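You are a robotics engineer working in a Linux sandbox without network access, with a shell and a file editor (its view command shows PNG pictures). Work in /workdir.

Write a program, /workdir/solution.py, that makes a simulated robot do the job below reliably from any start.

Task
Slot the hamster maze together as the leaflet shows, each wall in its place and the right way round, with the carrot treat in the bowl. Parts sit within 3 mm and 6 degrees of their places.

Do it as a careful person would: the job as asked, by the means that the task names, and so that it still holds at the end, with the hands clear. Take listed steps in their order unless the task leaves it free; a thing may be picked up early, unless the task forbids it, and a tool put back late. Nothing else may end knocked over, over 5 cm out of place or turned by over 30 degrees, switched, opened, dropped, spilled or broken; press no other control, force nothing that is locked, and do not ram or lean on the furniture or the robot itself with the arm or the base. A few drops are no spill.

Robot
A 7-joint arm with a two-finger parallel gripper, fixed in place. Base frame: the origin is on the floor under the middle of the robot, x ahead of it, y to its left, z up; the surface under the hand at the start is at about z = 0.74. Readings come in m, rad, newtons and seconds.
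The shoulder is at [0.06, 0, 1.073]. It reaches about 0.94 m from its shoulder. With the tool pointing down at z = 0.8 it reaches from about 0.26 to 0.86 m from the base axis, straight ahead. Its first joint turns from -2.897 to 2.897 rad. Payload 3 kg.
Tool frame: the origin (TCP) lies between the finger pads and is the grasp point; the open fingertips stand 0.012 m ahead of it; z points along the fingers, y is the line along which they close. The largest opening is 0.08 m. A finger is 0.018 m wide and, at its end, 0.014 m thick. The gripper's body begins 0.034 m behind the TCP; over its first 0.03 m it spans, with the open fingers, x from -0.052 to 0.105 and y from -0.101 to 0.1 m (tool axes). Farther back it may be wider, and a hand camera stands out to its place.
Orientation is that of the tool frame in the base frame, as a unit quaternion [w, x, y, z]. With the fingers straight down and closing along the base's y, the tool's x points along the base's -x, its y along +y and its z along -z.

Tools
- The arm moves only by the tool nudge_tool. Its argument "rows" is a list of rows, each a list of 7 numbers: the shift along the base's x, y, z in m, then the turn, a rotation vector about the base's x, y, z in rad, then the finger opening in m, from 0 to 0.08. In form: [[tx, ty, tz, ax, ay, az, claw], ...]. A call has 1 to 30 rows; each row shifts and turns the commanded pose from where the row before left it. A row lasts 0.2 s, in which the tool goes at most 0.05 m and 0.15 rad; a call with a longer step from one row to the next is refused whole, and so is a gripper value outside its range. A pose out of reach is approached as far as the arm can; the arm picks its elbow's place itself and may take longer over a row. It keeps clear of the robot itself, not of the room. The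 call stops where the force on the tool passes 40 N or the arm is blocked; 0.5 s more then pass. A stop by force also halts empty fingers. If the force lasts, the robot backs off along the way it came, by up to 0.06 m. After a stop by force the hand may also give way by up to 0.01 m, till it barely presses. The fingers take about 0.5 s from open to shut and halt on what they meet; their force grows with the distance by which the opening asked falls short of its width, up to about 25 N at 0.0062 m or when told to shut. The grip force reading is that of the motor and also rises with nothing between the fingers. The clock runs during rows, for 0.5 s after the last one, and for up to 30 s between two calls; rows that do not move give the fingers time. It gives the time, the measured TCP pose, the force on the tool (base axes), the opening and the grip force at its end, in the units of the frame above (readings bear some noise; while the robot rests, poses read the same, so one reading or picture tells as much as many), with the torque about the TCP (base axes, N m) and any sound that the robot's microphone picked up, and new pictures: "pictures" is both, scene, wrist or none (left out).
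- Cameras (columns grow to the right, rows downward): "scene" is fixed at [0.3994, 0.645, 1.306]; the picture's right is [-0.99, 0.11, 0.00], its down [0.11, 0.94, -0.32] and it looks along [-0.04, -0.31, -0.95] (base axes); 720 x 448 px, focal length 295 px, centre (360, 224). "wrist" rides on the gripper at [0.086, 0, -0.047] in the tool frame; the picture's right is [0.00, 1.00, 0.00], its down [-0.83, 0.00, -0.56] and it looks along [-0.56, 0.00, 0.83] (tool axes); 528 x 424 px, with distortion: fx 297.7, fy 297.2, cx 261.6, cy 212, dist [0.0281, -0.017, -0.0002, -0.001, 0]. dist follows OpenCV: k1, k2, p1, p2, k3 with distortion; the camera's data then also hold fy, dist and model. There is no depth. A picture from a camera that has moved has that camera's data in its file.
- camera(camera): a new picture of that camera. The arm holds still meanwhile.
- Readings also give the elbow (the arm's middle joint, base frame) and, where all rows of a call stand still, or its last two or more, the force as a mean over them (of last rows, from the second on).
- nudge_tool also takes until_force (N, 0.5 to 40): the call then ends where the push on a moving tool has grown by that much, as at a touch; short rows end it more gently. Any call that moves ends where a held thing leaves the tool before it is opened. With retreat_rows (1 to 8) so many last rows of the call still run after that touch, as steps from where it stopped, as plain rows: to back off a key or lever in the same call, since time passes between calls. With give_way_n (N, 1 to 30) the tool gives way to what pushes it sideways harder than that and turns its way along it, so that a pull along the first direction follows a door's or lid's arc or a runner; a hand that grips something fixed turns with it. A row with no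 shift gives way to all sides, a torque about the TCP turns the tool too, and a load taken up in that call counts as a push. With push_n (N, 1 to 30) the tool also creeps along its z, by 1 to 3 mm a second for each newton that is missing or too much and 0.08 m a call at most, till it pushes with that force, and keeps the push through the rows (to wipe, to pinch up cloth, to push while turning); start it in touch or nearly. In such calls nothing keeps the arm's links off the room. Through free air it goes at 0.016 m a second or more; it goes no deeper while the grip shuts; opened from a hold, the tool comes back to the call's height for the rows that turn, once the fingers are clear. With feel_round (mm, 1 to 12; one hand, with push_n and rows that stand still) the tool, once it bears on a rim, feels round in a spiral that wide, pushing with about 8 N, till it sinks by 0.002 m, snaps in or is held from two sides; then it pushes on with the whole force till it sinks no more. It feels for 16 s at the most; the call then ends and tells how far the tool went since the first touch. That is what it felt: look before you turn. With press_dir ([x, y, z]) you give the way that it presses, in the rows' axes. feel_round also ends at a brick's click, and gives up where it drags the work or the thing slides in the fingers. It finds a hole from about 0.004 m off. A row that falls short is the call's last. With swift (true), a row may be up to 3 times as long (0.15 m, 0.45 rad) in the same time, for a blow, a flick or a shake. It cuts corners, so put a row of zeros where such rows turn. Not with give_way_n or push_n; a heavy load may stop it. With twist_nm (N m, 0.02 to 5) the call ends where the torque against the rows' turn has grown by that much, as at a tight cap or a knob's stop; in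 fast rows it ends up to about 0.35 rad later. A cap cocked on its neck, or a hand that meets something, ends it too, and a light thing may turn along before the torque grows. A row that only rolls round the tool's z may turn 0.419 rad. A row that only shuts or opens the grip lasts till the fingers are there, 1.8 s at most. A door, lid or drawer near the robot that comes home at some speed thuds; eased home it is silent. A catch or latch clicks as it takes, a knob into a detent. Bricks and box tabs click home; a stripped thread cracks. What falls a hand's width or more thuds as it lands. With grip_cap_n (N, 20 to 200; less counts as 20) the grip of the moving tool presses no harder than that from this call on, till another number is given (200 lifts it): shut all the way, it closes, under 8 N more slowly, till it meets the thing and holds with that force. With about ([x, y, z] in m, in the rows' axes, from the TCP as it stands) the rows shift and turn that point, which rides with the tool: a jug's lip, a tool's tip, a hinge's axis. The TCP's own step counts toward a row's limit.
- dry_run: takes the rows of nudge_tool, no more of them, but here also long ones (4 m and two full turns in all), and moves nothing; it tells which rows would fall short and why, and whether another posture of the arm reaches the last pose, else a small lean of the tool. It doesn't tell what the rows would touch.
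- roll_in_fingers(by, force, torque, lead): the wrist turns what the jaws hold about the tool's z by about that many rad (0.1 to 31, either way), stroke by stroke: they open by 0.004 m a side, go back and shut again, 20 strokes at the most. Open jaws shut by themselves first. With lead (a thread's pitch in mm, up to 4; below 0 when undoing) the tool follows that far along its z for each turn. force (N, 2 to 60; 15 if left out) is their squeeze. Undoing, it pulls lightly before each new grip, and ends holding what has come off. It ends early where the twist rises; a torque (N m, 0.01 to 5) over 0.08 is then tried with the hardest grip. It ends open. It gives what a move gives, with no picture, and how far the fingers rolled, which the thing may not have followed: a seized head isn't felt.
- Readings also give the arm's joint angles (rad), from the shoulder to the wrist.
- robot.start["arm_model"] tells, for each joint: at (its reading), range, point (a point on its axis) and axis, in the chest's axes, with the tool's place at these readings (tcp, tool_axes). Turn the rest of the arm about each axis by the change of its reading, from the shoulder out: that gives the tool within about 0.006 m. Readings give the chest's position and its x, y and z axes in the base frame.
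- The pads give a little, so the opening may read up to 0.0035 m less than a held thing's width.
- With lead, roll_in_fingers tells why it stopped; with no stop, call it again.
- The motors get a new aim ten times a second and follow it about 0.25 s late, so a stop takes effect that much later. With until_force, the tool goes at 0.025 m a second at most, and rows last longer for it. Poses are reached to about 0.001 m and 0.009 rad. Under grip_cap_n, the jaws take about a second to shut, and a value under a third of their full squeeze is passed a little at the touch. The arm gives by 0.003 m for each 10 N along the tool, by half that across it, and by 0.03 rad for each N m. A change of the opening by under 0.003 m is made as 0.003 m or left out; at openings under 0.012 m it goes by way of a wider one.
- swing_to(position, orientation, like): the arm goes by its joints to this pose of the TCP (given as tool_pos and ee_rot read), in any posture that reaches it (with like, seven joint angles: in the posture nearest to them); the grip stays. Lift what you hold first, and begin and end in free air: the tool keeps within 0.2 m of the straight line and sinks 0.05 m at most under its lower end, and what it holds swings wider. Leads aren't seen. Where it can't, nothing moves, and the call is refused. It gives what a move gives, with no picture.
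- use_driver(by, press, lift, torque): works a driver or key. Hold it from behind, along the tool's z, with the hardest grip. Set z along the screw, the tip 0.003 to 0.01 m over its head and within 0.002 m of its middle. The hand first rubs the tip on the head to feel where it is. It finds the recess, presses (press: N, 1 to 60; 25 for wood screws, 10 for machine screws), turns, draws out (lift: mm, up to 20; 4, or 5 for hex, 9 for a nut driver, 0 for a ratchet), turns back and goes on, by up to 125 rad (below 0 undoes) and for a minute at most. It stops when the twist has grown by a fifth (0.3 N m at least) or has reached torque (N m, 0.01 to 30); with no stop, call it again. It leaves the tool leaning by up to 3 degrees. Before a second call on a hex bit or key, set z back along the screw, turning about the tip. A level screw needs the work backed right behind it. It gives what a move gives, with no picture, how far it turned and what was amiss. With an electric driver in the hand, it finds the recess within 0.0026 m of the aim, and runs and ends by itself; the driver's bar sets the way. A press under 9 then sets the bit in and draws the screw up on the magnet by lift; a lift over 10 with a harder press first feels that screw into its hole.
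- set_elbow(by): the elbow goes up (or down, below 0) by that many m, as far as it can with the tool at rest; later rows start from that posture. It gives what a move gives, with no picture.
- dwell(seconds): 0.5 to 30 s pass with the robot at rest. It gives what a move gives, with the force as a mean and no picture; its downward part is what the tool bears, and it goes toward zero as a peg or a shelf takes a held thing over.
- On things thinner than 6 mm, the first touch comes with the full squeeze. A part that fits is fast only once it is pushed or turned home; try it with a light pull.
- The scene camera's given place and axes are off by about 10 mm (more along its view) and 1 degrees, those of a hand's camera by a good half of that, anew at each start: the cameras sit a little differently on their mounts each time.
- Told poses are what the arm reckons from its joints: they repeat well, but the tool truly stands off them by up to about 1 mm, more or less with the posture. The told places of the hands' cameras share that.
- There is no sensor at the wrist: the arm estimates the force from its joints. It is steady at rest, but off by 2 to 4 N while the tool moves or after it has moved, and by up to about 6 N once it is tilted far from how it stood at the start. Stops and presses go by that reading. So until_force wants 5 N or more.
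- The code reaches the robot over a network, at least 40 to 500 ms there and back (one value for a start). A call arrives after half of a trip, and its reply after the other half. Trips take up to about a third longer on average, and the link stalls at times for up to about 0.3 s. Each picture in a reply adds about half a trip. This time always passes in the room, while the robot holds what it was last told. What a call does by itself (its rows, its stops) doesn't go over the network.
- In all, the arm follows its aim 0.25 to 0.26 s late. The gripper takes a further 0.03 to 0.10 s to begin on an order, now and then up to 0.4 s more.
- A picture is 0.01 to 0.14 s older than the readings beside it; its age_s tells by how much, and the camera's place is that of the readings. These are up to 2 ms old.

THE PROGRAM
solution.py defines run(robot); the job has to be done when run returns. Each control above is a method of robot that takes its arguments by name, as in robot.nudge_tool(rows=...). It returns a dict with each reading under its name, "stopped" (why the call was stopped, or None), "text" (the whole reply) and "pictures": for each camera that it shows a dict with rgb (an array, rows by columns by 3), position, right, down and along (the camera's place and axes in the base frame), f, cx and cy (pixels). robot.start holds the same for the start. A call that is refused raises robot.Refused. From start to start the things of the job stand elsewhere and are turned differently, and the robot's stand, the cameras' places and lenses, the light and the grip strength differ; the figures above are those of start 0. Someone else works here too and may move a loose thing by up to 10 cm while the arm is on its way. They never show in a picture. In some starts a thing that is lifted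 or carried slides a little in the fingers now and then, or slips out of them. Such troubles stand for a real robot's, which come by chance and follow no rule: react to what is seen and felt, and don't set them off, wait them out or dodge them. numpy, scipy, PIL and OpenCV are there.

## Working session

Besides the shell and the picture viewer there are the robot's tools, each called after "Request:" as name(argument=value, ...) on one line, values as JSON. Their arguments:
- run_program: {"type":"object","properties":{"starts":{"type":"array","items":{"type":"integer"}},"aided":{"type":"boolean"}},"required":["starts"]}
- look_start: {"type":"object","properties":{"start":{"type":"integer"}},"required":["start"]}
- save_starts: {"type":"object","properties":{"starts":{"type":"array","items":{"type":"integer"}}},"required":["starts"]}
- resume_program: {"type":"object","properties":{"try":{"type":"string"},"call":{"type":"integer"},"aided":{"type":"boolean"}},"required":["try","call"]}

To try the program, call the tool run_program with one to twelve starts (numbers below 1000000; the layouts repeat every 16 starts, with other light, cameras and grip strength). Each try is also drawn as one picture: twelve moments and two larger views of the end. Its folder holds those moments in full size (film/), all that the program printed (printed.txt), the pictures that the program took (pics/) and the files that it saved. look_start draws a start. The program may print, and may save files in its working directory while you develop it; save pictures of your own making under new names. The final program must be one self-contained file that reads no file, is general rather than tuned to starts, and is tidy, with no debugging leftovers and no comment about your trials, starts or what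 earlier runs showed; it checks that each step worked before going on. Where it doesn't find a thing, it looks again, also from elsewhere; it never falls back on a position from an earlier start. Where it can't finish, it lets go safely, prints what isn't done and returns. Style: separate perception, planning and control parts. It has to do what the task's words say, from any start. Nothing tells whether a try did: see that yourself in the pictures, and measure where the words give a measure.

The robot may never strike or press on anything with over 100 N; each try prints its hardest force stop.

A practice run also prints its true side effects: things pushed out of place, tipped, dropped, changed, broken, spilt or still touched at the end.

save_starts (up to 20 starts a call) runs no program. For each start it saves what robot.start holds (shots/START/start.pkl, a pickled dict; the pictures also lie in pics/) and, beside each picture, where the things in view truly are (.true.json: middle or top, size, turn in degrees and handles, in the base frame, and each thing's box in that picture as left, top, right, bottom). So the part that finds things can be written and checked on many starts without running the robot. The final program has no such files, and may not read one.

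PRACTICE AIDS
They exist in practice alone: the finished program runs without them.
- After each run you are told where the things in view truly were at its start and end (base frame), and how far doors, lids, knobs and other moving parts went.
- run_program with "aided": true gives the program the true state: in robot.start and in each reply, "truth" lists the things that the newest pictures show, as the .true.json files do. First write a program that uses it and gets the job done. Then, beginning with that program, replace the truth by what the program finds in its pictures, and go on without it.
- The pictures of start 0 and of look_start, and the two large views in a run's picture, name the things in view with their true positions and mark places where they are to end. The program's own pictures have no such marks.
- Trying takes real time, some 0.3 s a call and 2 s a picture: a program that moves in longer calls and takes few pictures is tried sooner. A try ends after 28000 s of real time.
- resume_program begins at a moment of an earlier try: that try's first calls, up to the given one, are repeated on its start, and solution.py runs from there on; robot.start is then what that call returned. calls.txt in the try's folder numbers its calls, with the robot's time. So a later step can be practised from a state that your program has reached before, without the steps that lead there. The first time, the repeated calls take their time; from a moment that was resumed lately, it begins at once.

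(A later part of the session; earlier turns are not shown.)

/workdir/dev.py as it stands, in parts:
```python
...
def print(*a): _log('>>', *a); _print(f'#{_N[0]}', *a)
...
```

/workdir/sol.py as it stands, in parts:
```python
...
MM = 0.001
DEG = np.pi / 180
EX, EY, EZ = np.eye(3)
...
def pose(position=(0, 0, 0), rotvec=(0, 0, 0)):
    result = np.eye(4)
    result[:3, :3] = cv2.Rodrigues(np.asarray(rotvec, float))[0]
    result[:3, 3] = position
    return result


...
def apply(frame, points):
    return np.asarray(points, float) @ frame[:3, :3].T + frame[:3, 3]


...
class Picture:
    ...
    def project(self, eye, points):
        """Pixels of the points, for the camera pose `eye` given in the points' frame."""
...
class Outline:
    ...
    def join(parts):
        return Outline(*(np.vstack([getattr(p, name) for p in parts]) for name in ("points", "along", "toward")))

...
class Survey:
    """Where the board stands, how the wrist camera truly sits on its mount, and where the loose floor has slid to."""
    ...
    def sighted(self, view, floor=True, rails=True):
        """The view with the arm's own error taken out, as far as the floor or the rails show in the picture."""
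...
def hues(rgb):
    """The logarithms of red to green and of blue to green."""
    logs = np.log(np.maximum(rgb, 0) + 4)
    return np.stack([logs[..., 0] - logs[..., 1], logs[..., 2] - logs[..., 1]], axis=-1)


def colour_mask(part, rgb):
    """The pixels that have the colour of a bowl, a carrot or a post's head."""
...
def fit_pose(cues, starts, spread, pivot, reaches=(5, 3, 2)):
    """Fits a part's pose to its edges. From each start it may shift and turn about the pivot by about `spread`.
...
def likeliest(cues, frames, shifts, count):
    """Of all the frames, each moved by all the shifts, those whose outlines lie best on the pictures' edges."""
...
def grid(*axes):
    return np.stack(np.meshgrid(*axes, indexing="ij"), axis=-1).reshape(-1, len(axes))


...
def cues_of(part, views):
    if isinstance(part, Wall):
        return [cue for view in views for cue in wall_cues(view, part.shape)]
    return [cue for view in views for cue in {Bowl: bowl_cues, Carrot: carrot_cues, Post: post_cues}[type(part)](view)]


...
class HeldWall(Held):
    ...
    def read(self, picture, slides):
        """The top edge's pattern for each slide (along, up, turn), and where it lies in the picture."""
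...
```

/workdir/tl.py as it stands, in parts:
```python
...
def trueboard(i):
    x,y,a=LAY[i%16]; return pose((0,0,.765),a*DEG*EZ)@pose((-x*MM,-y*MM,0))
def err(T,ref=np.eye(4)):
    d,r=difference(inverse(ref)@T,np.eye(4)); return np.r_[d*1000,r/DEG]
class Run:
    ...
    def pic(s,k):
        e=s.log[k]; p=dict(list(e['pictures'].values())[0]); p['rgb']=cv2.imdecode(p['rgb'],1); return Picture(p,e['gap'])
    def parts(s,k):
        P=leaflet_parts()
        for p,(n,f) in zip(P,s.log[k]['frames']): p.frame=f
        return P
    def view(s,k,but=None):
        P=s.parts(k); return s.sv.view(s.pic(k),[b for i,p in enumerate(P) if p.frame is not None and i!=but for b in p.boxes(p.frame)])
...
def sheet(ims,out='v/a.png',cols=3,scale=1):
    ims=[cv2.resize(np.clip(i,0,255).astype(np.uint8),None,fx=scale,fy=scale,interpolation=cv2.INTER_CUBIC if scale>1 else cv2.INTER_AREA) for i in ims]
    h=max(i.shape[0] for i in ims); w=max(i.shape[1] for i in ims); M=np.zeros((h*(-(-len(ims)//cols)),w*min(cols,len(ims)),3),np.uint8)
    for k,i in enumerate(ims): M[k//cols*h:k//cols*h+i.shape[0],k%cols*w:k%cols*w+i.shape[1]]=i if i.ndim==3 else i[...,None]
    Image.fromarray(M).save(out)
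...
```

```bash
cd /workdir; awk '/== blue long/{f=1} f' runs/021_start102/log.txt | cut -c1-210; echo; head -3 runs/021_start105/log.txt;  awk '/== blue long/{f=1} f' runs/021_start105/log.txt | cut -c1-170 | head -64
```

```text
== blue long wall (call 68)
   #69 nudge t112 at[-63.5 -69.  300.5] off[ 0.3 -1.1 -0.1] [ 0.3 -0.1 -0.1] F[ 0.4 -1.1 -0.2] gap 23.8 q3 -0.42 
   #71 nudge t115 at[-237.2   22.4  308.9] off[ 0.1 -0.8  0.3] [ 0.  0. -0.] F[ 0.1 -0.5  0.2] gap 23.8 q3 -0.36 
 overview pics 27 28
 take c[-302.9  -39.    25. ] yaw 0.0 roll 0.0 pitch -0.0 hold [40.  0. 62.] lean -0 
   #73 nudge t119 at[-263.2  -39.9   87.5] off[-0.3 -0.9 -0.5] [ 0.1 -0.1 -0. ] F[-1.4 -0.6 -1. ] gap 23.8 q3 -0.03 
   #74 nudge t122 at[-263.1  -39.7   45.8] off[-0.1 -0.7 -0.2] [ 0.1 -0.1 -0. ] F[-0.4 -1.9  0.5] gap 23.8 q3 -0.05 
   #75 nudge t123 at[-263.1  -39.5   46. ] off[-0.1 -0.5  0. ] [-0.  -0.1 -0.2] F[ 0.  -1.3  0.1] gap 4.0 q3 -0.05 
   #77 nudge t124 at[-263.5  -40.2   60.3] off[-0.6 -1.2 -0.7] [-0.  -0.1 -0. ] F[ 0.2 -1.6 -1.3] gap 4.0 q3 -0.05 
   #78 nudge t126 at[-261.   -39.7  159.6] off[-301.6  -80.7   67.7] [-0.   0.1 -0. ] F[-0.9 -0.9 -1.1] gap 0.0 q3 -0.04 row 5: the held thing left the tool; the comm
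>> blue long wall: it slipped out of the fingers
   #79 nudge t127 at[-261.   -39.6  159.7] off[-0.   0.1  0.1] [0. 0. 0.] F[-0.8 -1.  -0.9] gap 20.2 q3 -0.04 
   #80 nudge t128 at[-261.   -39.6  159.6] off[-0.   0.1 -0.4] [ 0.  0. -0.] F[-0.8 -1.  -0.9] gap 20.2 q3 -0.04 
>> blue long wall: the blue long wall was not found
   #81 nudge t129 at[-261.   -39.6  159.7] off[-0.   0.1 -0.3] [ 0.  0. -0.] F[-0.8 -1.  -1. ] gap 40.0 q3 -0.04 
   #82 nudge t130 at[-261.   -39.6  159.7] off[-0.   0.1 -0.3] [ 0.  0. -0.] F[-0.9 -0.9 -1. ] gap 40.0 q3 -0.04 
   #83 nudge t134 at[ -0.4 -30.2 225.1] off[-0.4  0.2  0.7] [-0.1  0.  -0.1] F[-1.8 -1.3  0.7] gap 40.0 q3 -0.39 
>> Not in place: blue long wall, brown long wall, green long wall, yellow long wall, white cross wall, red cross wall, brown cross wall, brown cross wall, pink cross wall, red post, green post.

   #1 nudge t5 at[  0.4 -30.3 223.3] off[ 0.4  0.1 -1.1] [-0.3  0.1  0.2] F[-1.3 -1.9  1.2] gap 80.0 q3 -0.51 
   #3 nudge t8 at[109.7   9.3 188.8] off[-0.3  0.3 -0.8] [0.  0.1 0. ] F[-2.1 -0.4 -0.2] gap 80.0 q3 -0.48 
   #5 nudge t11 at[-109.7    9.3  188.6] off[ 0.3  0.3 -1. ] [0.  0.1 0. ] F[-1.3  0.2 -0.3] gap 80.0 q3 -0.38 
== blue long wall (call 67)
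   #68 nudge t119 at[-63.5 -67.7 300. ] off[ 0.3  0.3 -0.6] [-0.2 -0.4 -0.4] F[-0.7 -0.6 -0.2] gap 24.0 q3 -0.24 
   #70 nudge t122 at[-238.3   38.5  308.2] off[ 0.2  0.3 -0.4] [ 0.1  0.  -0.4] F[ 0.1 -0.2  1. ] gap 24.0 q3 -0.13 
 overview pics 27 28
 take c[-302.8  -39.    25. ] yaw 0.0 roll 0.0 pitch -0.0 hold [40.  0. 62.] lean -0 
   #72 nudge t127 at[-262.7  -38.9   87.5] off[ 0.1  0.1 -0.5] [ 0.1 -0.  -0.3] F[ 0.4 -1.3  0.2] gap 24.0 q3 0.14 
   #73 nudge t130 at[-263.2  -39.1   45.1] off[-0.4 -0.1 -0.9] [ 0.1 -0.  -0.3] F[1.9 0.6 0.9] gap 24.0 q3 0.13 
   #74 nudge t131 at[-263.1  -39.4   45.2] off[-0.3 -0.4 -0.8] [ 0.  -0.2  0.1] F[ 2.1 -0.7 -0. ] gap 4.0 q3 0.13 
   #76 nudge t133 at[-263.1  -38.6   60.4] off[-0.3  0.4 -0.6] [ 0.2 -0.1 -0.3] F[-0.1 -1.4 -2. ] gap 4.0 q3 0.13 
   #77 nudge t137 at[40.3 41.4 91. ] off[ 0.7  0.4 -0.6] [ 0.1  0.  -0.3] F[ 0.4 -1.6 -0.5] gap 4.0 q3 0.01 
  pic30 measure 0.96 True slid [0.2 0.  0.1] [0.  0.2 0. ]
  sight c[ 0.7 41.8 70.5] yaw -0.3 roll 0.2 pitch -0.2 
   #79 nudge t140 at[39.2 40.3 64.8] off[ 0.2 -0.1 -1.1] [ 0.1  0.1 -0.2] F[-0.3 -0.6  0.2] gap 4.0 q3 -0.00 
  pic31 measure 0.96 True slid [0.3 0.  0.2] [0.  0.3 0. ]
  sight c[-0.3 40.6 44.5] yaw 0.1 roll 0.0 pitch 0.0 
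   #81 nudge t141 at[40.  40.8 65.8] off[ 0.7  0.1 -0.7] [ 0.2  0.1 -0.1] F[ 0.6 -1.1 -1.1] gap 4.0 q3 -0.00 
  pic32 measure 0.96 True slid [0.3 0.  0.2] [0.  0.3 0. ]
  sight c[ 0.6 41.2 45.5] yaw 0.1 roll 0.0 pitch 0.0 
   #83 nudge t143 at[39.2 40.5 66. ] off[0.6 0.  0.1] [0.2 0.2 0. ] F[ 1.  -1.8 -0.5] gap 4.0 q3 -0.00 
   #84 nudge t146 at[41.3 40.9 52.4] off[2.7 0.5 7.8] [0.3 0.6 0. ] F[ 4.2 -2.1  1.3] gap 4.0 q3 0.01 TOUCH
  pic33 measure 0.97 True slid [-1.6  0.  -1.1] [ 0.  -1.5  0. ]
  sight c[ 1.2 41.1 33.9] yaw 0.1 roll 0.0 pitch 2.2 
  rises [10.  -0.3]
   #86 nudge t149 at[41.3 40.8 52.4] off[-1.5 -0.1  0. ] [-0.1 -0.3  0. ] F[ 2.1 -1.5  5.1] gap 4.0 q3 0.00 
   #87 nudge t150 at[41.2 40.9 52.4] off[-0.1  0.1  7.8] [-0.1 -0.   0. ] F[-0.2 -2.8  2.4] gap 4.0 q3 0.01 TOUCH
  pic34 measure 0.96 True slid [-1.9  0.  -1.3] [ 0.  -1.8  0. ]
  sight c[ 1.3 41.1 33.8] yaw -0.0 roll -0.2 pitch 2.2 
  rises [ 9.8 -0.2]
   #89 nudge t153 at[40.5 40.8 72.4] off[-0.7 -0.1 -0.2] [-0. -0. -0.] F[ 0.2 -0.4 -1.8] gap 4.0 q3 0.01 
  pic35 measure 0.97 True slid [-1.9  0.  -1.3] [ 0.  -1.8  0. ]
  sight c[ 0.3 40.9 53.5] yaw -0.0 roll -0.2 pitch 2.1 
   #91 nudge t154 at[39.3 40.3 66. ] off[-0.9 -0.7  0.3] [ 0.2  0.2 -0.2] F[ 0.4 -0.9  0.6] gap 4.0 q3 -0.01 
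  pic36 measure 0.98 True slid [-1.9  0.  -1.3] [ 0.  -1.8  0. ]
  sight c[-0.  40.7 45.9] yaw -0.1 roll 0.1 pitch 0.2 
   #93 nudge t156 at[39.8 41.3 64.9] off[-0.3 -0.1 -0. ] [ 0.  -0.4 -0.3] F[ 0.2 -1.9  1. ] gap 4.0 q3 -0.02 
  pic37 measure 0.98 True slid [-1.9  0.  -1.3] [ 0.  -1.8  0. ]
  sight c[ 0.6 41.8 44.2] yaw -0.1 roll -0.1 pitch -0.5 
   #95 nudge t158 at[38.8 40.8 65. ] off[-0.9  0.3 -0.4] [ 0.2 -0.2 -0.4] F[0.9 0.6 0.3] gap 4.0 q3 -0.01 
   #96 nudge t161 at[41.3 40.9 52.7] off[1.6 0.3 8.1] [-0.   0.3 -0.3] F[ 4.8 -1.1  1.6] gap 4.0 q3 -0.00 TOUCH
  pic38 measure 0.97 True slid [-3.5  0.  -2.4] [ 0.  -3.3  0. ]
  sight c[ 1.1 41.1 33.7] yaw 0.1 roll 0.1 pitch 2.1 
  rises [ 9.6 -0.2]
   #98 nudge t164 at[41.3 40.6 52.6] off[-1.5 -0.3 -0.1] [ 0.1 -0.2 -0. ] F[ 2.7 -1.5  2.9] gap 4.0 q3 -0.01 
   #99 nudge t165 at[41.4 40.7 52.6] off[0.1 0.1 8. ] [ 0.  -0.1  0. ] F[ 0.9 -2.   2.6] gap 4.0 q3 -0.01 TOUCH
  pic39 measure 0.97 True slid [-3.7  0.  -2.6] [ 0.  -3.5  0. ]
  sight c[ 1.1 40.9 33.5] yaw 0.0 roll 0.1 pitch 2.0 
  rises [ 9.3 -0.2]
   #101 nudge t168 at[40.7 40.4 72.7] off[-0.6 -0.3 -0.1] [ 0.  -0.1  0. ] F[ 0.1 -1.   2.6] gap 4.0 q3 -0.00 
  pic40 measure 0.97 True slid [-3.7  0.  -2.6] [ 0.  -3.5  0. ]
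  sight c[ 0.8 40.6 53.5] yaw 0.0 roll 0.1 pitch 1.9 
   #103 nudge t169 at[39.3 41.1 65.2] off[-0.6 -0.7 -0.4] [ 0.3 -0.1  0. ] F[-0.7 -2.8 -0.9] gap 4.0 q3 -0.03 
  pic41 measure 0.98 True slid [-3.7  0.  -2.6] [ 0.  -3.5  0. ]
  sight c[ 0.1 41.6 45. ] yaw -0.0 roll 0.3 pitch -0.0 
   #105 nudge t171 at[39.3 41.2 65.3] off[-0.5 -0.9 -0.3] [-0.  0. -0.] F[-1.  -2.3 -0.7] gap 4.0 q3 -0.02 
  pic42 measure 0.98 True slid [-3.7  0.  -2.6] [ 0.  -3.5  0. ]
  sight c[-0.1 41.5 45.1] yaw -0.0 roll -0.4 pitch 0.2 
   #107 nudge t173 at[38.8 42.2 65.3] off[-1.1  0.  -0.3] [-0.1 -0.2 -0.1] F[ 0.5 -1.6 -0.3] gap 4.0 q3 -0.03 
   #108 nudge t176 at[41.3 41.5 52.2] off[ 1.5 -0.7  7.6] [-0.4  0.2 -0.1] F[ 2.4 -2.3  0.8] gap 4.0 q3 -0.02 TOUCH
  pic43 measure 0.99 True slid [-5.6  0.  -4. ] [ 0.  -5.4  0. ]
  sight c[ 1.3 41.4 33.3] yaw 0.1 roll -0.4 pitch 1.9 
  rises [ 8.8 -0.1]
   #110 nudge t178 at[41.2 41.8 52.2] off[-1.6  0.4 -0. ] [-0.1 -0.1  0.1] F[ 2.5 -3.9  4.9] gap 4.0 q3 -0.02 
   #111 nudge t180 at[41.4 41.5 52.1] off[ 0.1 -0.3  7.5] [ 0.1 -0.2  0. ] F[ 0.2 -1.3  1.7] gap 4.0 q3 -0.02 TOUCH
  pic44 measure 0.99 True slid [-5.9  0.  -4.3] [ 0.  -5.7  0. ]
```

```bash
cd /workdir && grep "^board" runs/021_start105/log.txt; awk '/== blue long/{f=1} f' runs/021_start105/log.txt | tail -n +65 | grep -v measure | cut -c1-150 | tail -42; python -c "
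from tl import *
for s in range(100,112):
    R=Run('021_start%d'%s); print(s, err(R.sv.board,trueboard(s)))
"; grep -h -B3 "rises" runs/021_start1*/log.txt | grep rises | awk '{print}' | tr -d '[]' | awk '{d=$2-$3; if(d>3||d<-3) print}' | wc -l
```

```text
board [525.  344.6 765.7] [  0.   -0.1 -45.1] quality 0.94 mount [ 1.6 -5.4 -6.4] [-0.2 -0.4  0.1]
   #120 nudge t191 at[40.9 41.  52.6] off[1.4 0.6 8. ] [0.3 0.3 0.2] F[3.7 2.3 3.1] gap 4.0 q3 -0.03 TOUCH
  sight c[ 1.3 40.6 33.6] yaw 0.1 roll -0.1 pitch 2.0 
  rises [ 9.3 -0.1]
   #122 nudge t193 at[41.  41.  52.5] off[-1.4  0.1 -0.1] [-0.1 -0.  -0. ] F[3.9 1.2 4.6] gap 4.0 q3 -0.03 
   #123 nudge t195 at[41.  41.5 52.4] off[-0.   0.4  7.8] [0.1 0.  0. ] F[1.3 0.4 1.7] gap 4.0 q3 -0.03 TOUCH
  sight c[ 1.3 41.2 33.5] yaw -0.0 roll -0.3 pitch 2.0 
  rises [ 9.  -0.1]
   #125 nudge t197 at[40.5 40.3 72.6] off[-0.5 -1.2  0.1] [-0.1 -0.  -0. ] F[ 0.5 -1.8 -1.6] gap 4.0 q3 -0.03 
  sight c[ 0.9 40.4 53.6] yaw -0.0 roll -0.3 pitch 2.0 
   #127 nudge t199 at[39.3 40.9 65.4] off[-1.1 -1.1  0.1] [ 0.3 -0.  -0. ] F[ 0.7 -1.6 -0.4] gap 4.0 q3 -0.05 
  sight c[ 0.7 41.2 45. ] yaw -0.0 roll 0.3 pitch -0.0 
   #129 nudge t201 at[40.2 41.6 65.3] off[-0.5 -0.3  0. ] [ 0.1 -0.4 -0.1] F[-0.3 -1.7 -1.2] gap 4.0 q3 -0.05 
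  sight c[ 1.6 41.6 44.8] yaw -0.0 roll -0.1 pitch -0.3 
   #131 nudge t203 at[40.  40.3 65.4] off[-0.1 -0.9  0.1] [ 0.   0.  -0.2] F[-0.3  0.1 -0.2] gap 4.0 q3 -0.04 
   #132 nudge t206 at[41.2 40.6 52.4] off[ 1.  -0.6  7.8] [ 0.1  0.3 -0.1] F[ 3.6 -0.1  0.8] gap 4.0 q3 -0.04 TOUCH
  sight c[ 2.  40.6 33. ] yaw 0.0 roll 0.1 pitch 1.5 
  rises [7.6 0.5]
   #134 nudge t208 at[41.2 40.5 52. ] off[ 0.1 -0.1 -0.4] [ 0.1 -0.1  0. ] F[5.4 0.1 3.3] gap 4.0 q3 -0.04 
   #135 nudge t210 at[40.9 40.7 52.3] off[-0.3  0.1  7.7] [-0.1 -0.  -0. ] F[ 4.  -0.5  1.8] gap 4.0 q3 -0.04 TOUCH
  sight c[ 1.8 40.7 32.9] yaw 0.0 roll 0.1 pitch 1.7 
  rises [7.8 0. ]
   #137 nudge t212 at[39.5 40.1 71.9] off[-1.4 -0.5 -0.4] [-0.2 -0.2 -0.1] F[-1.1  0.2 -0.1] gap 4.0 q3 -0.04 
  sight c[ 0.5 40.2 52.7] yaw -0.0 roll 0.0 pitch 1.6 
   #139 nudge t214 at[37.6 41.3 64.8] off[-1.4 -0.2 -0.9] [-0.2 -0.3 -0.1] F[-0.4 -1.6  0.5] gap 4.0 q3 -0.06 
  sight c[-2.2 41.2 44.5] yaw -0.0 roll -0.1 pitch -0.1 
   #141 nudge t216 at[38.8 41.  65.1] off[-1.3 -0.3 -1. ] [-0.3 -0.4 -0.1] F[-0.9 -0.2  0.6] gap 4.0 q3 -0.06 
  sight c[ 0.4 40.9 44.6] yaw -0.0 roll -0.1 pitch -0.2 
   #143 nudge t217 at[37.4 41.1 66.1] off[-1.4 -0.2 -0.3] [-0.4 -0.6 -0.2] F[-0.2 -0.1  0.1] gap 4.0 q3 -0.05 
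   #144 nudge t220 at[37.5 40.8 52.5] off[-1.4 -0.6  8. ] [-0.1 -0.1 -0.1] F[ 0.1 -2.7  1.3] gap 4.0 q3 -0.05 TOUCH
>> blue long wall: it slid in the fingers
 rack
>> blue long wall: no slot can be reached with the blue long wall
   #146 nudge t222 at[37.6 40.6 52.5] off[ 0.1 -0.1 16. ] [ 0. -0. -0.] F[ 0.6 -2.8 -0.3] gap 4.0 q3 -0.05 TOUCH
   #147 nudge t224 at[37.6 40.6 52.4] off[-0.  -0.  -0.1] [0. 0. 0.] F[ 0.3 -1.8 -1.3] gap 13.0 q3 -0.05 
   #148 nudge t225 at[37.2 40.7 92.6] off[-0.5  0.1  0.1] [ 0. -0. -0.] F[ 0.6 -0.8  0.3] gap 13.0 q3 -0.04 
   #149 nudge t226 at[37.2 40.7 92.6] off[-0.5  0.1  0.1] [ 0. -0. -0.] F[ 0.6 -0.9  0.1] gap 33.0 q3 -0.04 
   #150 nudge t228 at[ 37.4  40.7 159.6] off[-0.2  0.1 -0.4] [ 0. -0.  0.] F[0.5 0.1 1. ] gap 33.0 q3 -0.02 
>> blue long wall: the blue long wall was not found
   #151 nudge t229 at[ 37.4  40.8 159.5] off[-0.3  0.2 -0.5] [ 0. -0.  0.] F[0.4 0.1 1. ] gap 53.0 q3 -0.02 
   #152 nudge t230 at[ 37.4  40.8 159.5] off[-0.3  0.2 -0.5] [ 0. -0.  0.] F[0.6 0.1 0.9] gap 53.0 q3 -0.02 
   #153 nudge t234 at[  0.5 -30.3 224.9] off[0.5 0.1 0.5] [-0.1  0.1 -0.1] F[0.5 0.2 0.2] gap 53.0 q3 -0.13 
>> Not in place: blue long wall, brown long wall, green long wall, yellow long wall, white cross wall, red cross wall, brown cross wall, brown cross w
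100 [-1.06 -0.05  0.19  0.05  0.14  0.08]
101 [ 0.71  0.77  0.89  0.04 -0.05 -0.07]
102 [-0.3   0.11  1.29  0.05  0.03 -0.02]
103 [0.07 0.86 0.39 0.08 0.01 0.  ]
104 [ 0.17 -0.03 -0.11 -0.07 -0.   -0.01]
105 [ 0.56  0.84  0.74  0.06 -0.05 -0.08]
106 [ 0.13 -0.75  0.39 -0.03  0.01 -0.04]
107 [-0.28 -0.84 -0.56 -0.09  0.02 -0.04]
108 [-0.16  0.29  0.42  0.    0.04 -0.  ]
109 [-0.54 -0.36  0.25  0.01  0.06  0.07]
110 [ 1.39 -0.23  0.25 -0.06 -0.06 -0.06]
111 [-0.33  0.3   0.92  0.05 -0.    0.04]
17
```

```bash
cd /workdir && python - <<'EOF'
import glob,re
for f in sorted(glob.glob('runs/021_start*/log.txt')+glob.glob('runs/013_start*/log.txt')):
    part=None; out={}
    for l in open(f):
        if l.startswith('=='): part=l[3:].split('(')[0].strip()+l.split('call')[1].strip(' )\n')
        m=re.match(r'\s+rises \[(.*)\]',l)
        if m: out.setdefault(part,[]).append([round(float(x)) for x in m.group(1).split()])
    print(f[5:17],{k:v[:7] for k,v in out.items() if len(v)>1 and 'post' not in k})
EOF
```

```text
013_start0/l {'brown cross wall214': [[0, 0], [-1, 0]]}
013_start13/ {}
013_start17/ {'bowl16': [[6, 6], [0, 0]], 'yellow long wall132': [[10, 0], [10, 0], [0, 0]]}
013_start19/ {}
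013_start20/ {'bowl16': [[6, 6], [6, 6]], 'yellow long wall130': [[10, 1], [0, 0]], 'red cross wall179': [[0, 0], [-2, 0]], 'brown cross wall241': [[0, 0], [0, 0]]}
013_start22/ {'blue long wall83': [[2, 11], [0, 10], [-1, 0]], 'green long wall133': [[10, 0], [9, 0], [-1, 0]]}
013_start24/ {'blue long wall68': [[8, 0], [-1, 0]]}
013_start26/ {'brown cross wall217': [[0, 0], [0, 0], [0, 0]]}
013_start28/ {}
013_start31/ {}
013_start5/l {'yellow long wall133': [[10, 0], [10, 0], [0, 0]]}
013_start7/l {'bowl16': [[7, 7], [7, 7], [0, 0]], 'blue long wall79': [[10, 1], [10, 0], [-1, 0]], 'red cross wall198': [[29, 29], [1, 0]]}
021_start100 {'bowl16': [[7, 7], [7, 7], [1, 1]], 'blue long wall77': [[5, 9], [-1, 0]], 'red cross wall190': [[-1, -1], [-1, -1]], 'brown cross wall232': [[-1, -1], [0, -1]]}
021_start101 {}
021_start102 {}
021_start103 {'green long wall111': [[11, 3], [0, 0]]}
021_start104 {}
021_start105 {'blue long wall67': [[10, 0], [10, 0], [10, 0], [9, 0], [9, 0], [8, 0], [9, 0]]}
021_start106 {'bowl16': [[10, 10], [6, 6], [6, 6]], 'blue long wall72': [[10, 9], [-1, 0]], 'green long wall119': [[10, 12], [10, 0], [0, 0]]}
021_start107 {'green long wall116': [[4, 11], [0, 10], [0, 0]]}
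021_start108 {}
021_start109 {}
021_start110 {'blue long wall81': [[11, -1], [10, -1], [0, -1]]}
021_start111 {}
```

```bash
cd /workdir && cat > t_gx.py <<'EOF'
from tl import *
import re
for f in sorted(glob.glob('runs/021_start*')+glob.glob('runs/013_start*')):
    R=Run(f[5:]+'') if False else None
    R=Run.__new__(Run); R.dir=f; d=pickle.load(open(f+'/log.pkl','rb')); R.log=d['log']; R.sv=Survey.__new__(Survey); R.sv.floor=np.eye(4); R.sv.__dict__.update(d['survey'])
    txt=open(f+'/log.txt').read(); out=[]
    for blk in txt.split('== ')[1:]:
        if 'long wall' not in blk.split('\n')[0]: continue
        m=re.search(r'pic(\d+) measure',blk); r=re.search(r'rises \[(.*)\]',blk); t=re.search(r'take c\[\s*(\S+).*hold \[\s*(\S+)',blk)
        if not m or not r: continue
        k=int(m.group(1))-1; v=R.view(k); s=R.sv.sighted(v,floor=False)
        r=[float(x) for x in r.group(1).split()]
        conf=re.search(r'confirm.*c\[\s*(\S+)',blk)
        sights=re.findall(r'sight c\[\s*(\S+).*pitch (\S+)',blk)
        out.append(f"x{t.group(1)} h{t.group(2)[:3]} d{(s.tool-v.tool)[0,3]*1000:+.1f} end{float(sights[-1][0]):+.1f} j{r[0]-r[1]:+.0f}")
    print(f[5:17],' | '.join(out))
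EOF
python t_gx.py
```

```text
013_start0 x-302.9 h40. d-0.0 end+0.1 j+0 | x-302.8 h0. d-0.0 end-0.4 j+1 | x-302.9 h0. d+0.0 end-0.2 j+0 | x-302.9 h0. d+0.0 end-0.4 j+0
013_start13 x-302.9 h40. d-0.3 end+0.2 j+0 | x-302.8 h0. d-0.0 end+0.5 j+0 | x-302.9 h0. d+0.0 end-0.2 j+0 | x-302.8 h0. d+0.0 end+0.1 j+0
013_start17 x-303. h40. d+0.0 end+0.2 j-0 | x-302.9 h0. d-0.0 end+0.5 j+0 | x-303. h0. d+0.0 end+0.1 j-0 | x-302.9 h60. d-0.1 end-0.3 j+10
013_start19 x-303. h40. d-0.0 end+0.3 j+0 | x-302.9 h0. d-0.0 end+0.2 j-0 | x-303. h0. d+0.0 end-0.4 j+0 | x-302.9 h0. d-0.0 end+0.1 j+0
013_start20 x-302.9 h40. d+0.0 end+0.2 j-0 | x-302.8 h0. d-0.0 end+1.1 j-1 | x-302.8 h0. d+0.0 end-0.1 j-1 | x-302.9 h0. d+0.0 end-0.2 j+10
013_start22 x-302.9 h40. d-0.1 end-1.1 j-9 | x-302.9 h0. d+0.0 end-0.1 j+0 | x-303. h0. d+0.0 end-0.0 j+10 | x-302.9 h0. d+0.0 end+0.4 j-0
013_start24 x-302.9 h40. d-0.0 end-0.3 j+8 | x-302.9 h0. d-0.0 end-0.3 j+0 | x-303. h0. d+0.0 end+0.1 j-1 | x-302.9 h0. d+0.0 end+0.1 j-0
013_start26 x-302.8 h40. d-0.1 end+0.1 j+0 | x-302.7 h0. d-0.0 end-0.4 j+0 | x-302.9 h0. d+0.0 end+0.1 j-0 | x-302.9 h0. d+0.0 end-0.0 j+0
013_start28 x-302.7 h40. d-0.0 end-0.9 j+0 | x-302.8 h0. d-0.0 end+0.0 j+0 | x-302.7 h0. d+0.0 end+0.1 j+0 | x-302.8 h0. d-0.0 end+0.1 j+0
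013_start31 
013_start5 x-302.9 h40. d-0.1 end+0.3 j+0 | x-302.7 h0. d+0.0 end+0.2 j+0 | x-302.9 h0. d+0.0 end+0.1 j-0 | x-302.9 h0. d+0.0 end-0.2 j+10
013_start7 x-302.8 h40. d+0.1 end+0.1 j+10 | x-302.8 h0. d-0.0 end-0.1 j-0 | x-302.9 h0. d-0.0 end+1.2 j-1 | x-302.8 h0. d+0.0 end-0.2 j-0
021_start100 x-303. h40. d-0.0 end-0.3 j-4 | x-302.9 h0. d-0.0 end+0.5 j+0 | x-303.1 h0. d+0.0 end-0.2 j-0 | x-302.9 h0. d+0.0 end+0.5 j-0
021_start101 x-302.8 h40. d+0.0 end+1.1 j+0 | x-302.9 h0. d-0.0 end-0.1 j+0 | x-302.8 h0. d+0.0 end+0.2 j+0 | x-302.9 h0. d+0.0 end-0.5 j+0
021_start102 
021_start103 x-302.9 h40. d-0.1 end+0.1 j+0 | x-302.8 h0. d-0.0 end+0.2 j-0 | x-303. h0. d+0.0 end+1.2 j+8 | x-302.8 h0. d+0.0 end-0.1 j-0
021_start104 
021_start105 x-302.8 h40. d+0.5 end+0.4 j+10
021_start106 x-302.9 h40. d-0.0 end-0.7 j+1 | x-303.1 h0. d+0.0 end+0.2 j-0 | x-302.9 h0. d+0.0 end+0.9 j-3 | x-302.7 h0. d+0.0 end-0.1 j+1
021_start107 x-302.9 h40. d-0.2 end+0.5 j-0 | x-302.7 h0. d-0.0 end+0.7 j+0 | x-303. h0. d+0.0 end-1.2 j-8 | x-302.9 h0. d+0.0 end+0.0 j-0
021_start108 x-302.8 h40. d-0.4 end+0.1 j-0 | x-302.7 h0. d+0.0 end+0.5 j-1 | x-303. h0. d+0.0 end+0.3 j-0 | x-302.8 h0. d+0.0 end+1.0 j-0
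021_start109 x-303.1 h40. d-0.6 end+0.2 j+0 | x-302.9 h0. d-0.0 end+0.3 j-0 | x-303. h0. d+0.0 end+0.1 j+1 | x-303.1 h0. d+0.0 end+0.3 j-0
021_start110 x-302.9 h40. d+0.0 end-0.2 j+12 | x-302.9 h0. d+0.0 end+0.2 j+0 | x-303. h0. d+0.0 end-0.3 j-0 | x-302.8 h0. d+0.0 end+0.4 j+0
021_start111 x-302.9 h40. d+0.0 end+0.0 j+1 | x-302.8 h0. d-0.0 end+0.4 j-0 | x-303.1 h0. d+0.0 end-0.2 j+0 | x-302.8 h0. d-0.0 end-0.6 j+0
```

```bash
cd /workdir && grep -A26 "== carrot" runs/021_start104/log.txt | cut -c1-150 | grep -v "#" ; awk '/== red post/{f=1} f' runs/021_start106/log.txt | cut -c1-160 | head -48; python -c "
from tl import *
import re
R=Run('021_start104'); k=int(re.search(r'in bowl pic(\d+)',open(R.dir+'/log.txt').read()).group(1))
v=R.view(k); P=R.parts(k); m=colour_mask(P[1],v.picture.rgb)
c=v.picture.project(v.eye,apply(P[0].frame,(0,0,.027))).astype(int); sl=np.s_[max(c[1]-70,0):c[1]+70,c[0]-70:c[0]+70]
print(v.picture.rgb[c[1]-10:c[1]+11:5,c[0]], hues(v.picture.rgb[c[1]-10:c[1]+11:5,c[0]]))
sheet([v.picture.rgb[sl],m[sl]*255.],scale=2)
"
```

```text
== carrot (call 43)
 locate pic20 0.73 c[ 112.8 -144.8   -8.1] yaw 35.8 roll 0.0 pitch -0.0
 found pic20 c[ 112.8 -144.8   -8.1] yaw 35.8 roll 0.0 pitch -0.0 
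 take c[ 112.8 -144.8   -8.1] yaw 35.8 roll 0.0 pitch -0.0 hold [ 0.   0.  12.5] lean -0 
  sight c[ 91.7 -49.1  53.6] yaw 72.4 roll -0.1 pitch 0.7 
  sight c[ 90.1 -48.9  26.9] yaw 71.9 roll -0.0 pitch -0.1 
 carrot in bowl pic25 False 
== red post (call 277)
 take c[-300.  -109.    44.5] yaw 0.0 roll 0.0 pitch -0.0 hold [ 0.   0.  89.7] lean -0 
   #278 nudge t425 at[-300.2 -109.9  115.2] off[-0.2 -0.9 -0.5] [-0.2 -0.2 -0. ] F[ 0.  -0.8  1.4] gap 31.9 q3 0.79 
   #279 set_e t425 at[-300.3 -109.8  115.3] off[-0.3 -0.8 -0.4] [-0.2 -0.2 -0. ] F[-0.1 -0.9  1.2] gap 31.9 q3 0.79  out of reach, approached as far as the arm 
   #281 nudge t426 at[-300.5 -109.9  102.9] off[-0.1 -0.5 -0.4] [-0.2 -0.2 -0. ] F[ 0.9 -1.1  1.4] gap 31.9 q3 0.76 
   #282 nudge t428 at[-300.5 -110.2   73. ] off[-0.1 -0.9 -0.3] [-0.2 -0.2 -0. ] F[0.6 1.5 0.8] gap 31.9 q3 0.68 
   #283 nudge t429 at[-300.2 -109.9   73. ] off[ 0.2 -0.6 -0.3] [ 0.1 -0.2 -0. ] F[ 1.   1.  -0.5] gap 7.7 q3 0.67 
   #285 nudge t431 at[-300.7 -110.1   87.7] off[-0.3 -0.8 -0.6] [-0.1 -0.1 -0. ] F[ 0.5 -0.1 -2.4] gap 7.7 q3 0.72 
   #286 nudge t437 at[  89.3 -109.9  118.7] off[-0.7 -0.2 -0.9] [ 0.  -0.1  0.2] F[-0.2  1.1 -0.6] gap 7.7 q3 0.41 
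  pic99 measure 0.60 True slid [-0.1 -0.2 -0.5] [ 0.2 -0.1  0. ]
  sight c[  89.3 -110.    90.3] yaw 90.3 roll -0.2 pitch -0.1 
   #288 nudge t441 at[  89.9 -109.3   93.1] off[-1.  -0.7 -0.6] [-0.1  0.3  0. ] F[1.2 0.1 0.6] gap 7.7 q3 0.42 
  pic100 measure 0.67 True slid [-1.4  0.7  4.7] [-0.3 -1.5 -0. ]
  sight c[  89.3 -109.4   59.7] yaw 89.8 roll 0.8 pitch -1.2 
   #290 nudge t444 at[  90.5 -108.2   97.7] off[-0.5 -0.8 -0.9] [-0.   0.  -0.3] F[-1.2  1.1 -0.8] gap 7.7 q3 0.41 
  pic101 measure 0.67 True slid [ 1.7  0.3 -0.5] [-0.1  0.7 -0. ]
  sight c[  90.6 -109.8   69.4] yaw 89.7 roll -0.4 pitch 2.1 
   #292 nudge t448 at[  90.5 -108.6   93.4] off[-0.1 -1.  -0.3] [-0.3 -0.2 -0.1] F[-2.3 -0.6 -0.3] gap 7.7 q3 0.42 
   #293 nudge t451 at[  90.  -108.4   76.8] off[-0.6 -0.8  4.7] [-0.3 -0.2 -0.1] F[ 0.2 -0.6  3.2] gap 7.7 q3 0.39 TOUCH
  rises [-0.3 -0.3]
   #294 nudge t452 at[  90.  -108.4   76.8] off[0. 0. 0.] [0. 0. 0.] F[0.6 0.2 0.9] gap 24.7 q3 0.39 
   #295 nudge t453 at[  89.8 -108.7  116.6] off[-0.2 -0.2 -0.2] [-0.1  0.1  0. ] F[-1.1  0.  -1.9] gap 24.7 q3 0.44 
   #296 nudge t456 at[ 54.9 -99.4 146.3] off[0.3 0.3 0.5] [-0.1  0.3  0.3] F[-1.3 -1.3 -1.1] gap 24.7 q3 0.39 
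   #298 nudge t458 at[125.4 -99.9 146.1] off[ 0.  -0.2  0.3] [0.2 0.4 0.3] F[-0.2 -0.4 -0.3] gap 24.7 q3 0.48 
 confirm pic103 red post 0.50 c[  90.3 -112.3   58.8] yaw 90.0 roll 0.6 pitch -3.4 
 take c[  90.3 -112.3   58.8] yaw 90.0 roll 0.6 pitch -3.4 hold [ 0.   0.  89.7] lean -0 
   #300 nudge t462 at[  90.6 -113.6  130. ] off[-0.   0.4  0. ] [-0.1  0.1  0.2] F[-0.3  0.7  0.5] gap 31.7 q3 0.47 
   #302 nudge t462 at[  89.6 -114.4  118.4] off[-0.8 -0.2 -0.1] [-0.1  0.1  0.2] F[0.1 0.5 0.5] gap 31.7 q3 0.46 
   #303 nudge t465 at[  90.6 -113.9   88.5] off[ 0.2  0.4 -0. ] [-0.1  0.1  0.1] F[0.1 0.7 2.2] gap 31.7 q3 0.42 
   #304 nudge t466 at[  90.7 -113.9   88.5] off[ 0.3  0.3 -0. ] [-0.1  0.1  0.1] F[0.2 0.6 2.3] gap 15.8 q3 0.42 
   #306 nudge t467 at[  90.6 -114.2  103.7] off[ 0.1 -0.   0.2] [-0.1  0.1  0.1] F[-0.4  0.7 -2. ] gap 15.8 q3 0.45 
   #307 nudge t469 at[  89.7 -109.   119.6] off[-0.3  0.1  0.1] [0.3 0.3 0.5] F[-0.5  1.5  1.2] gap 15.8 q3 0.41 
  pic106 measure 0.61 True slid [ 3.  -1.1  5.7] [0.8 1.  0. ]
  sight c[  90.1 -111.1   85.1] yaw 90.4 roll -0.4 pitch 0.7 
   #309 nudge t473 at[  89.6 -107.6   99.7] off[-0.6 -0.2  0.8] [-0.2 -0.   0.2] F[ 0.1 -1.   1.9] gap 15.8 q3 0.39 
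  pic107 measure 0.59 True slid [ 2.1 -0.7  0. ] [0.4 0.6 0. ]
  sight c[  89.8 -108.7   70.8] yaw 89.9 roll 0.0 pitch 0.2 
   #311 nudge t477 at[  89.9 -107.8   93.1] off[-0.5 -0.   0.5] [-0.  -0.   0.2] F[-0.6  0.8  0.7] gap 15.8 q3 0.39 
  pic108 measure 0.73 True slid [-0.4 -0.2 10.2] [-0.1 -1.3 -0. ]
  sight c[  89.9 -108.    53.9] yaw 89.9 roll 0.6 pitch -2.1 
   #313 nudge t481 at[  89.7 -107.2  103.7] off[-0.4  0.1  0.5] [0.1 0.1 0.1] F[ 0.9  2.8 -0.5] gap 15.8 q3 0.39 
   #314 nudge t482 at[  89.7 -107.3  100.3] off[-0.4 -0.  17.6] [0.1 0.1 0.1] F[ 0.  -0.4  0.3] gap 15.8 q3 0.38 TOUCH
  rises [12.6 12.6]
   #315 nudge t483 at[  90.1 -107.2  107.8] off[0.4 0.1 0.1] [-0.  0.  0.] F[-2.  -1.5 -1.6] gap 15.8 q3 0.39 
  pic109 measure 0.66 True slid [ 3.4 -0.7 10.3] [ 0.3  1.  -0. ]
  sight c[  90.1 -110.7   68.8] yaw 89.9 roll -0.2 pitch 2.2 
   #317 nudge t487 at[  90.8 -107.2  103.9] off[ 1.  -0.1  0.4] [-0.3  0.2 -0.1] F[-2.5  0.2  0.6] gap 15.8 q3 0.39 
  pic110 measure 0.67 True slid [ 7.1 -1.   2.3] [ 0.5  3.8 -0. ]
[[172.  88.  51.]
 [194. 100.  53.]
 [207. 108.  57.]
 [150.  75.  39.]
 [ 14.   3.   5.]] [[ 0.65 -0.51]
 [ 0.64 -0.6 ]
 [ 0.63 -0.61]
 [ 0.67 -0.61]
 [ 0.94  0.25]]
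```

View /workdir/v/a.png

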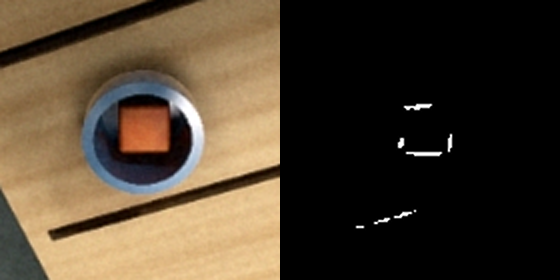

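```bash
cd /workdir && ls runs/021_start106 runs/021_start106/pics | head -12; grep -h "post" runs/021_start1*/log.txt | grep confirm | cut -c1-100; python -c "
from tl import *
R=Run('021_start106')
ims=[]
for k in (99,100,101):
    ims.append(R.pic(k).rgb[60:424,170:350])
for k in (102,103):
    v=R.view(k); c=v.picture.project(v.eye,np.array([.09,-.109,.05])).astype(int); ims.append(v.picture.rgb[max(c[1]-190,0):c[1]+174,max(c[0]-110,0):c[0]+110])
sheet(ims,cols=5,scale=1.3)
"
```

```text
runs/021_start106:
calls.txt
film
film.png
log.pkl
log.txt
pics
printed.txt
solution.py

runs/021_start106/pics:
000_scene.json
 confirm pic118 red post 0.54 c[  89.3 -112.9   58.9] yaw 90.0 roll -0.5 pitch -3.5 
 confirm pic131 red post 0.60 c[  89.8 -109.    48.8] yaw 90.0 roll 0.0 pitch 0.2 
 confirm pic138 green post 0.48 c[-128.  -110.8   58.9] yaw 90.0 roll -2.0 pitch -1.8 
 confirm pic151 green post 0.65 c[-126.5 -106.6   49. ] yaw 90.0 roll -0.3 pitch 3.0 
 confirm pic158 green post 0.66 c[-125.9 -109.    49. ] yaw 90.0 roll 0.0 pitch 0.2 
 confirm pic100 red post 0.58 c[  87.5 -111.2   48.9] yaw 90.0 roll -2.5 pitch -2.4 
 confirm pic107 red post 0.53 c[  92.1 -112.1   58.8] yaw 90.0 roll 2.0 pitch -3.1 
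 confirm pic114 red post 0.60 c[  89.8 -108.8   48.6] yaw 90.0 roll -0.0 pitch 0.0 
 confirm pic121 green post 0.60 c[-126.3 -108.9   49.2] yaw 90.0 roll -0.2 pitch 0.6 
 confirm pic99 red post 0.62 c[  89.9 -108.4   48.9] yaw 90.0 roll 0.1 pitch 0.3 
 confirm pic106 green post 0.66 c[-126.  -108.8   48.8] yaw 90.0 roll 0.1 pitch 0.4 
 confirm pic103 red post 0.50 c[  90.3 -112.3   58.8] yaw 90.0 roll 0.6 pitch -3.4 
 confirm pic103 red post 0.58 c[  89.8 -108.8   48.6] yaw 90.0 roll -0.0 pitch 0.2 
 confirm pic110 green post 0.52 c[-126.2 -109.1   49.1] yaw 105.0 roll -0.0 pitch 0.0 
 confirm pic99 red post 0.47 c[  89.9 -108.8   48.8] yaw 90.0 roll 0.1 pitch 0.2 
 confirm pic106 green post 0.58 c[-126.1 -109.    49.2] yaw 90.0 roll -0.1 pitch 0.4 
 confirm pic101 red post 0.54 c[  89.7 -109.    48.6] yaw 90.0 roll -0.1 pitch 0.2 
 confirm pic111 green post 0.55 c[-124.6 -111.2   48.8] yaw 105.0 roll 1.2 pitch -2.4 
 confirm pic118 green post 0.56 c[-126.  -110.3   48.9] yaw 105.0 roll 0.0 pitch -0.3 
 confirm pic109 red post 0.54 c[  91.7 -112.4   59. ] yaw 89.9 roll 1.9 pitch -3.1 
 confirm pic116 red post 0.63 c[  90.  -109.1   49. ] yaw 90.0 roll 0.2 pitch -0.2 
 confirm pic123 green post 0.65 c[-125.8 -109.    48.8] yaw 90.0 roll 0.5 pitch 0.1 
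 confirm pic99 red post 0.51 c[  89.9 -112.3   58.3] yaw 90.0 roll 0.2 pitch -3.4 
 confirm pic106 red post 0.61 c[  90.1 -106.8   48.9] yaw 90.0 roll 0.6 pitch 1.7 
 confirm pic113 green post 0.51 c[-126.3 -108.8   48.9] yaw 90.0 roll 0.0 pitch 0.4 
```

View /workdir/v/a.png

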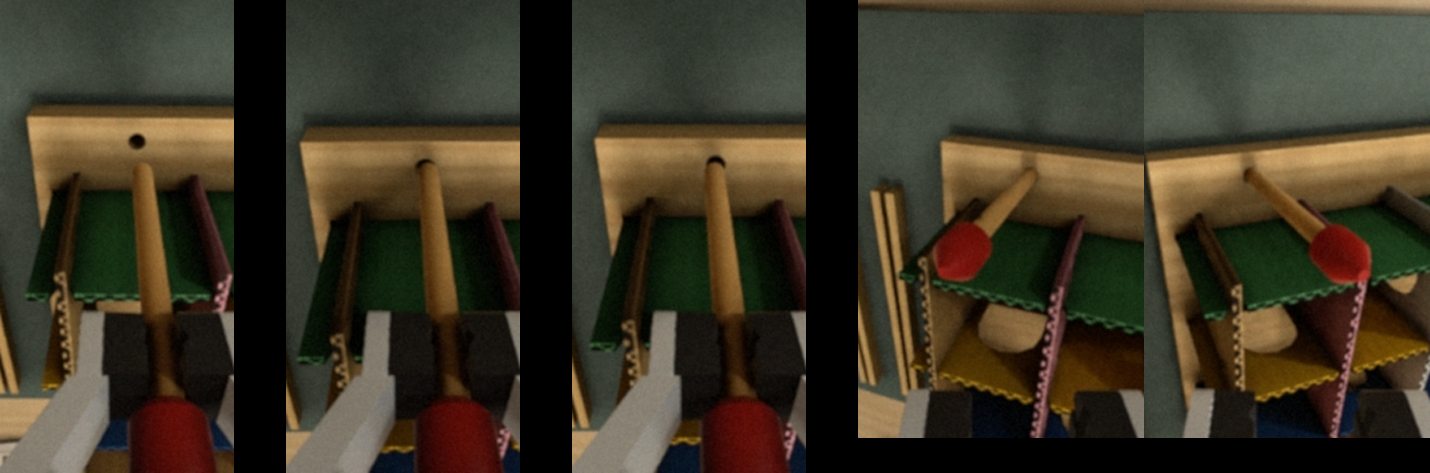

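```bash
cd /workdir && cat > t_cf2.py <<'EOF'
from tl import *
import re
def load(f):
    R=Run.__new__(Run); R.dir=f; d=pickle.load(open(f+'/log.pkl','rb')); R.log=d['log']; R.sv=Survey.__new__(Survey); R.sv.floor=np.eye(4); R.sv.__dict__.update(d['survey']); return R
if __name__=='__main__':
  for f in sorted(glob.glob('runs/021_start*')):
    txt=open(f+'/log.txt').read(); ms=list(re.finditer(r'confirm pic(\d+) (red|green) post (\S+) c\[(.*?)\]',txt))
    if not ms: continue
    R=load(f)
    for m in ms:
        k=int(m.group(1)); i=11 if m.group(2)=='red' else 12; part=R.parts(k)[i]
        views=[R.sv.sighted(R.view(j,i)) for j in (k-1,k)]; cues=cues_of(part,views); frame=part.home
        leaning=[frame@pose(rotvec=l*DEG) for l in grid(np.arange(-4,4.1,.5),np.arange(-4,4.1,.5),[0])]
        out=[]
        for zs in ([0],range(4,14,2)):
            st=likeliest(cues,leaning,np.outer(zs,MM*EZ),4)
            fr,sh=fit_pose(cues,st,(.0005,.0005,.0005 if zs==[0] else .004,.03,.03,0),np.zeros(3))
            out.append(f"{sh:.2f} {(apply(fr,part.middle)-apply(frame,part.middle))*1000}")
        print(f[-3:],m.group(2)[0],m.group(3),m.group(4)[-6:],'|',*out)
EOF
python t_cf2.py
```

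```text
100 r 0.54   58.9 | 0.59 [-0.64 -3.28  0.65] 0.54 [-0.68 -3.9  10.49]
100 r 0.60   48.8 | 0.63 [-0.22  0.    0.26] 0.50 [ 1.94 -3.24  9.24]
100 g 0.48   58.9 | 0.64 [1.4  2.87 0.53] 0.51 [-2.11 -2.06 10.69]
100 g 0.65   49.  | 0.66 [-0.54  2.48  0.52] 0.47 [-3.41 -1.76  9.61]
100 g 0.66   49.  | 0.65 [ 0.06 -0.02  0.47] 0.55 [-0.02 -0.01  9.32]
101 r 0.58   48.9 | 0.58 [-2.48 -2.21  0.43] 0.53 [-2.88 -2.5  11.18]
101 r 0.53   58.8 | 0.59 [ 1.93 -2.55  0.31] 0.52 [ 2.42 -2.84  9.88]
101 r 0.60   48.6 | 0.61 [-0.23  0.23 -0.03] 0.49 [ 2.52 -3.86  9.38]
101 g 0.60   49.2 | 0.63 [-0.28  0.17  0.63] 0.43 [ 2.47 -3.32 10.65]
103 r 0.62   48.9 | 0.61 [-0.12  0.58  0.27] 0.55 [ 2.   -2.62  8.87]
103 g 0.66   48.8 | 0.67 [0.03 0.24 0.22] 0.51 [-2.64 -3.78  9.15]
106 r 0.50   58.8 | 0.51 [ 0.31 -2.6   0.44] 0.48 [ 0.37 -3.17 10.52]
107 r 0.58   48.6 | 0.59 [-0.15  0.15  0.13] 0.51 [-0.17  0.28  8.47]
107 g 0.52   49.1 | 0.50 [-0.18  0.06  0.43] 0.50 [-0.33 -0.3  10.6 ]
108 r 0.47   48.8 | 0.49 [-0.13  0.23  0.16] 0.45 [ 2.63 -3.43 10.35]
108 g 0.58   49.2 | 0.59 [-0.11  0.02  0.68] 0.48 [ 2.48 -3.53 10.94]
109 r 0.54   48.6 | 0.56 [-0.26  0.08  0.03] 0.50 [-0.37 -0.1   9.73]
109 g 0.55   48.8 | 0.55 [ 1.43 -2.19  0.31] 0.50 [ 1.59 -2.76 11.17]
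109 g 0.56   48.9 | 0.54 [-0.   -1.2   0.26] 0.44 [ 0.12 -0.95 10.3 ]
110 r 0.54   59.  | 0.62 [ 1.34 -2.89  0.29] 0.55 [ 1.72 -3.2   8.05]
110 r 0.63   49.  | 0.62 [ 0.03 -0.11  0.35] 0.47 [ 1.92 -2.78  7.94]
110 g 0.65   48.8 | 0.65 [ 0.18 -0.    0.3 ] 0.54 [ 0.17 -0.09  9.65]
111 r 0.51   58.3 | 0.62 [-0.13 -2.88  0.38] 0.53 [-0.14 -3.38  9.81]
111 r 0.61   48.9 | 0.62 [0.13 2.14 0.27] 0.59 [0.43 2.43 9.2 ]
111 g 0.51   48.9 | 0.57 [-0.29  0.26  0.41] 0.47 [-0.35  0.31  9.4 ]
```

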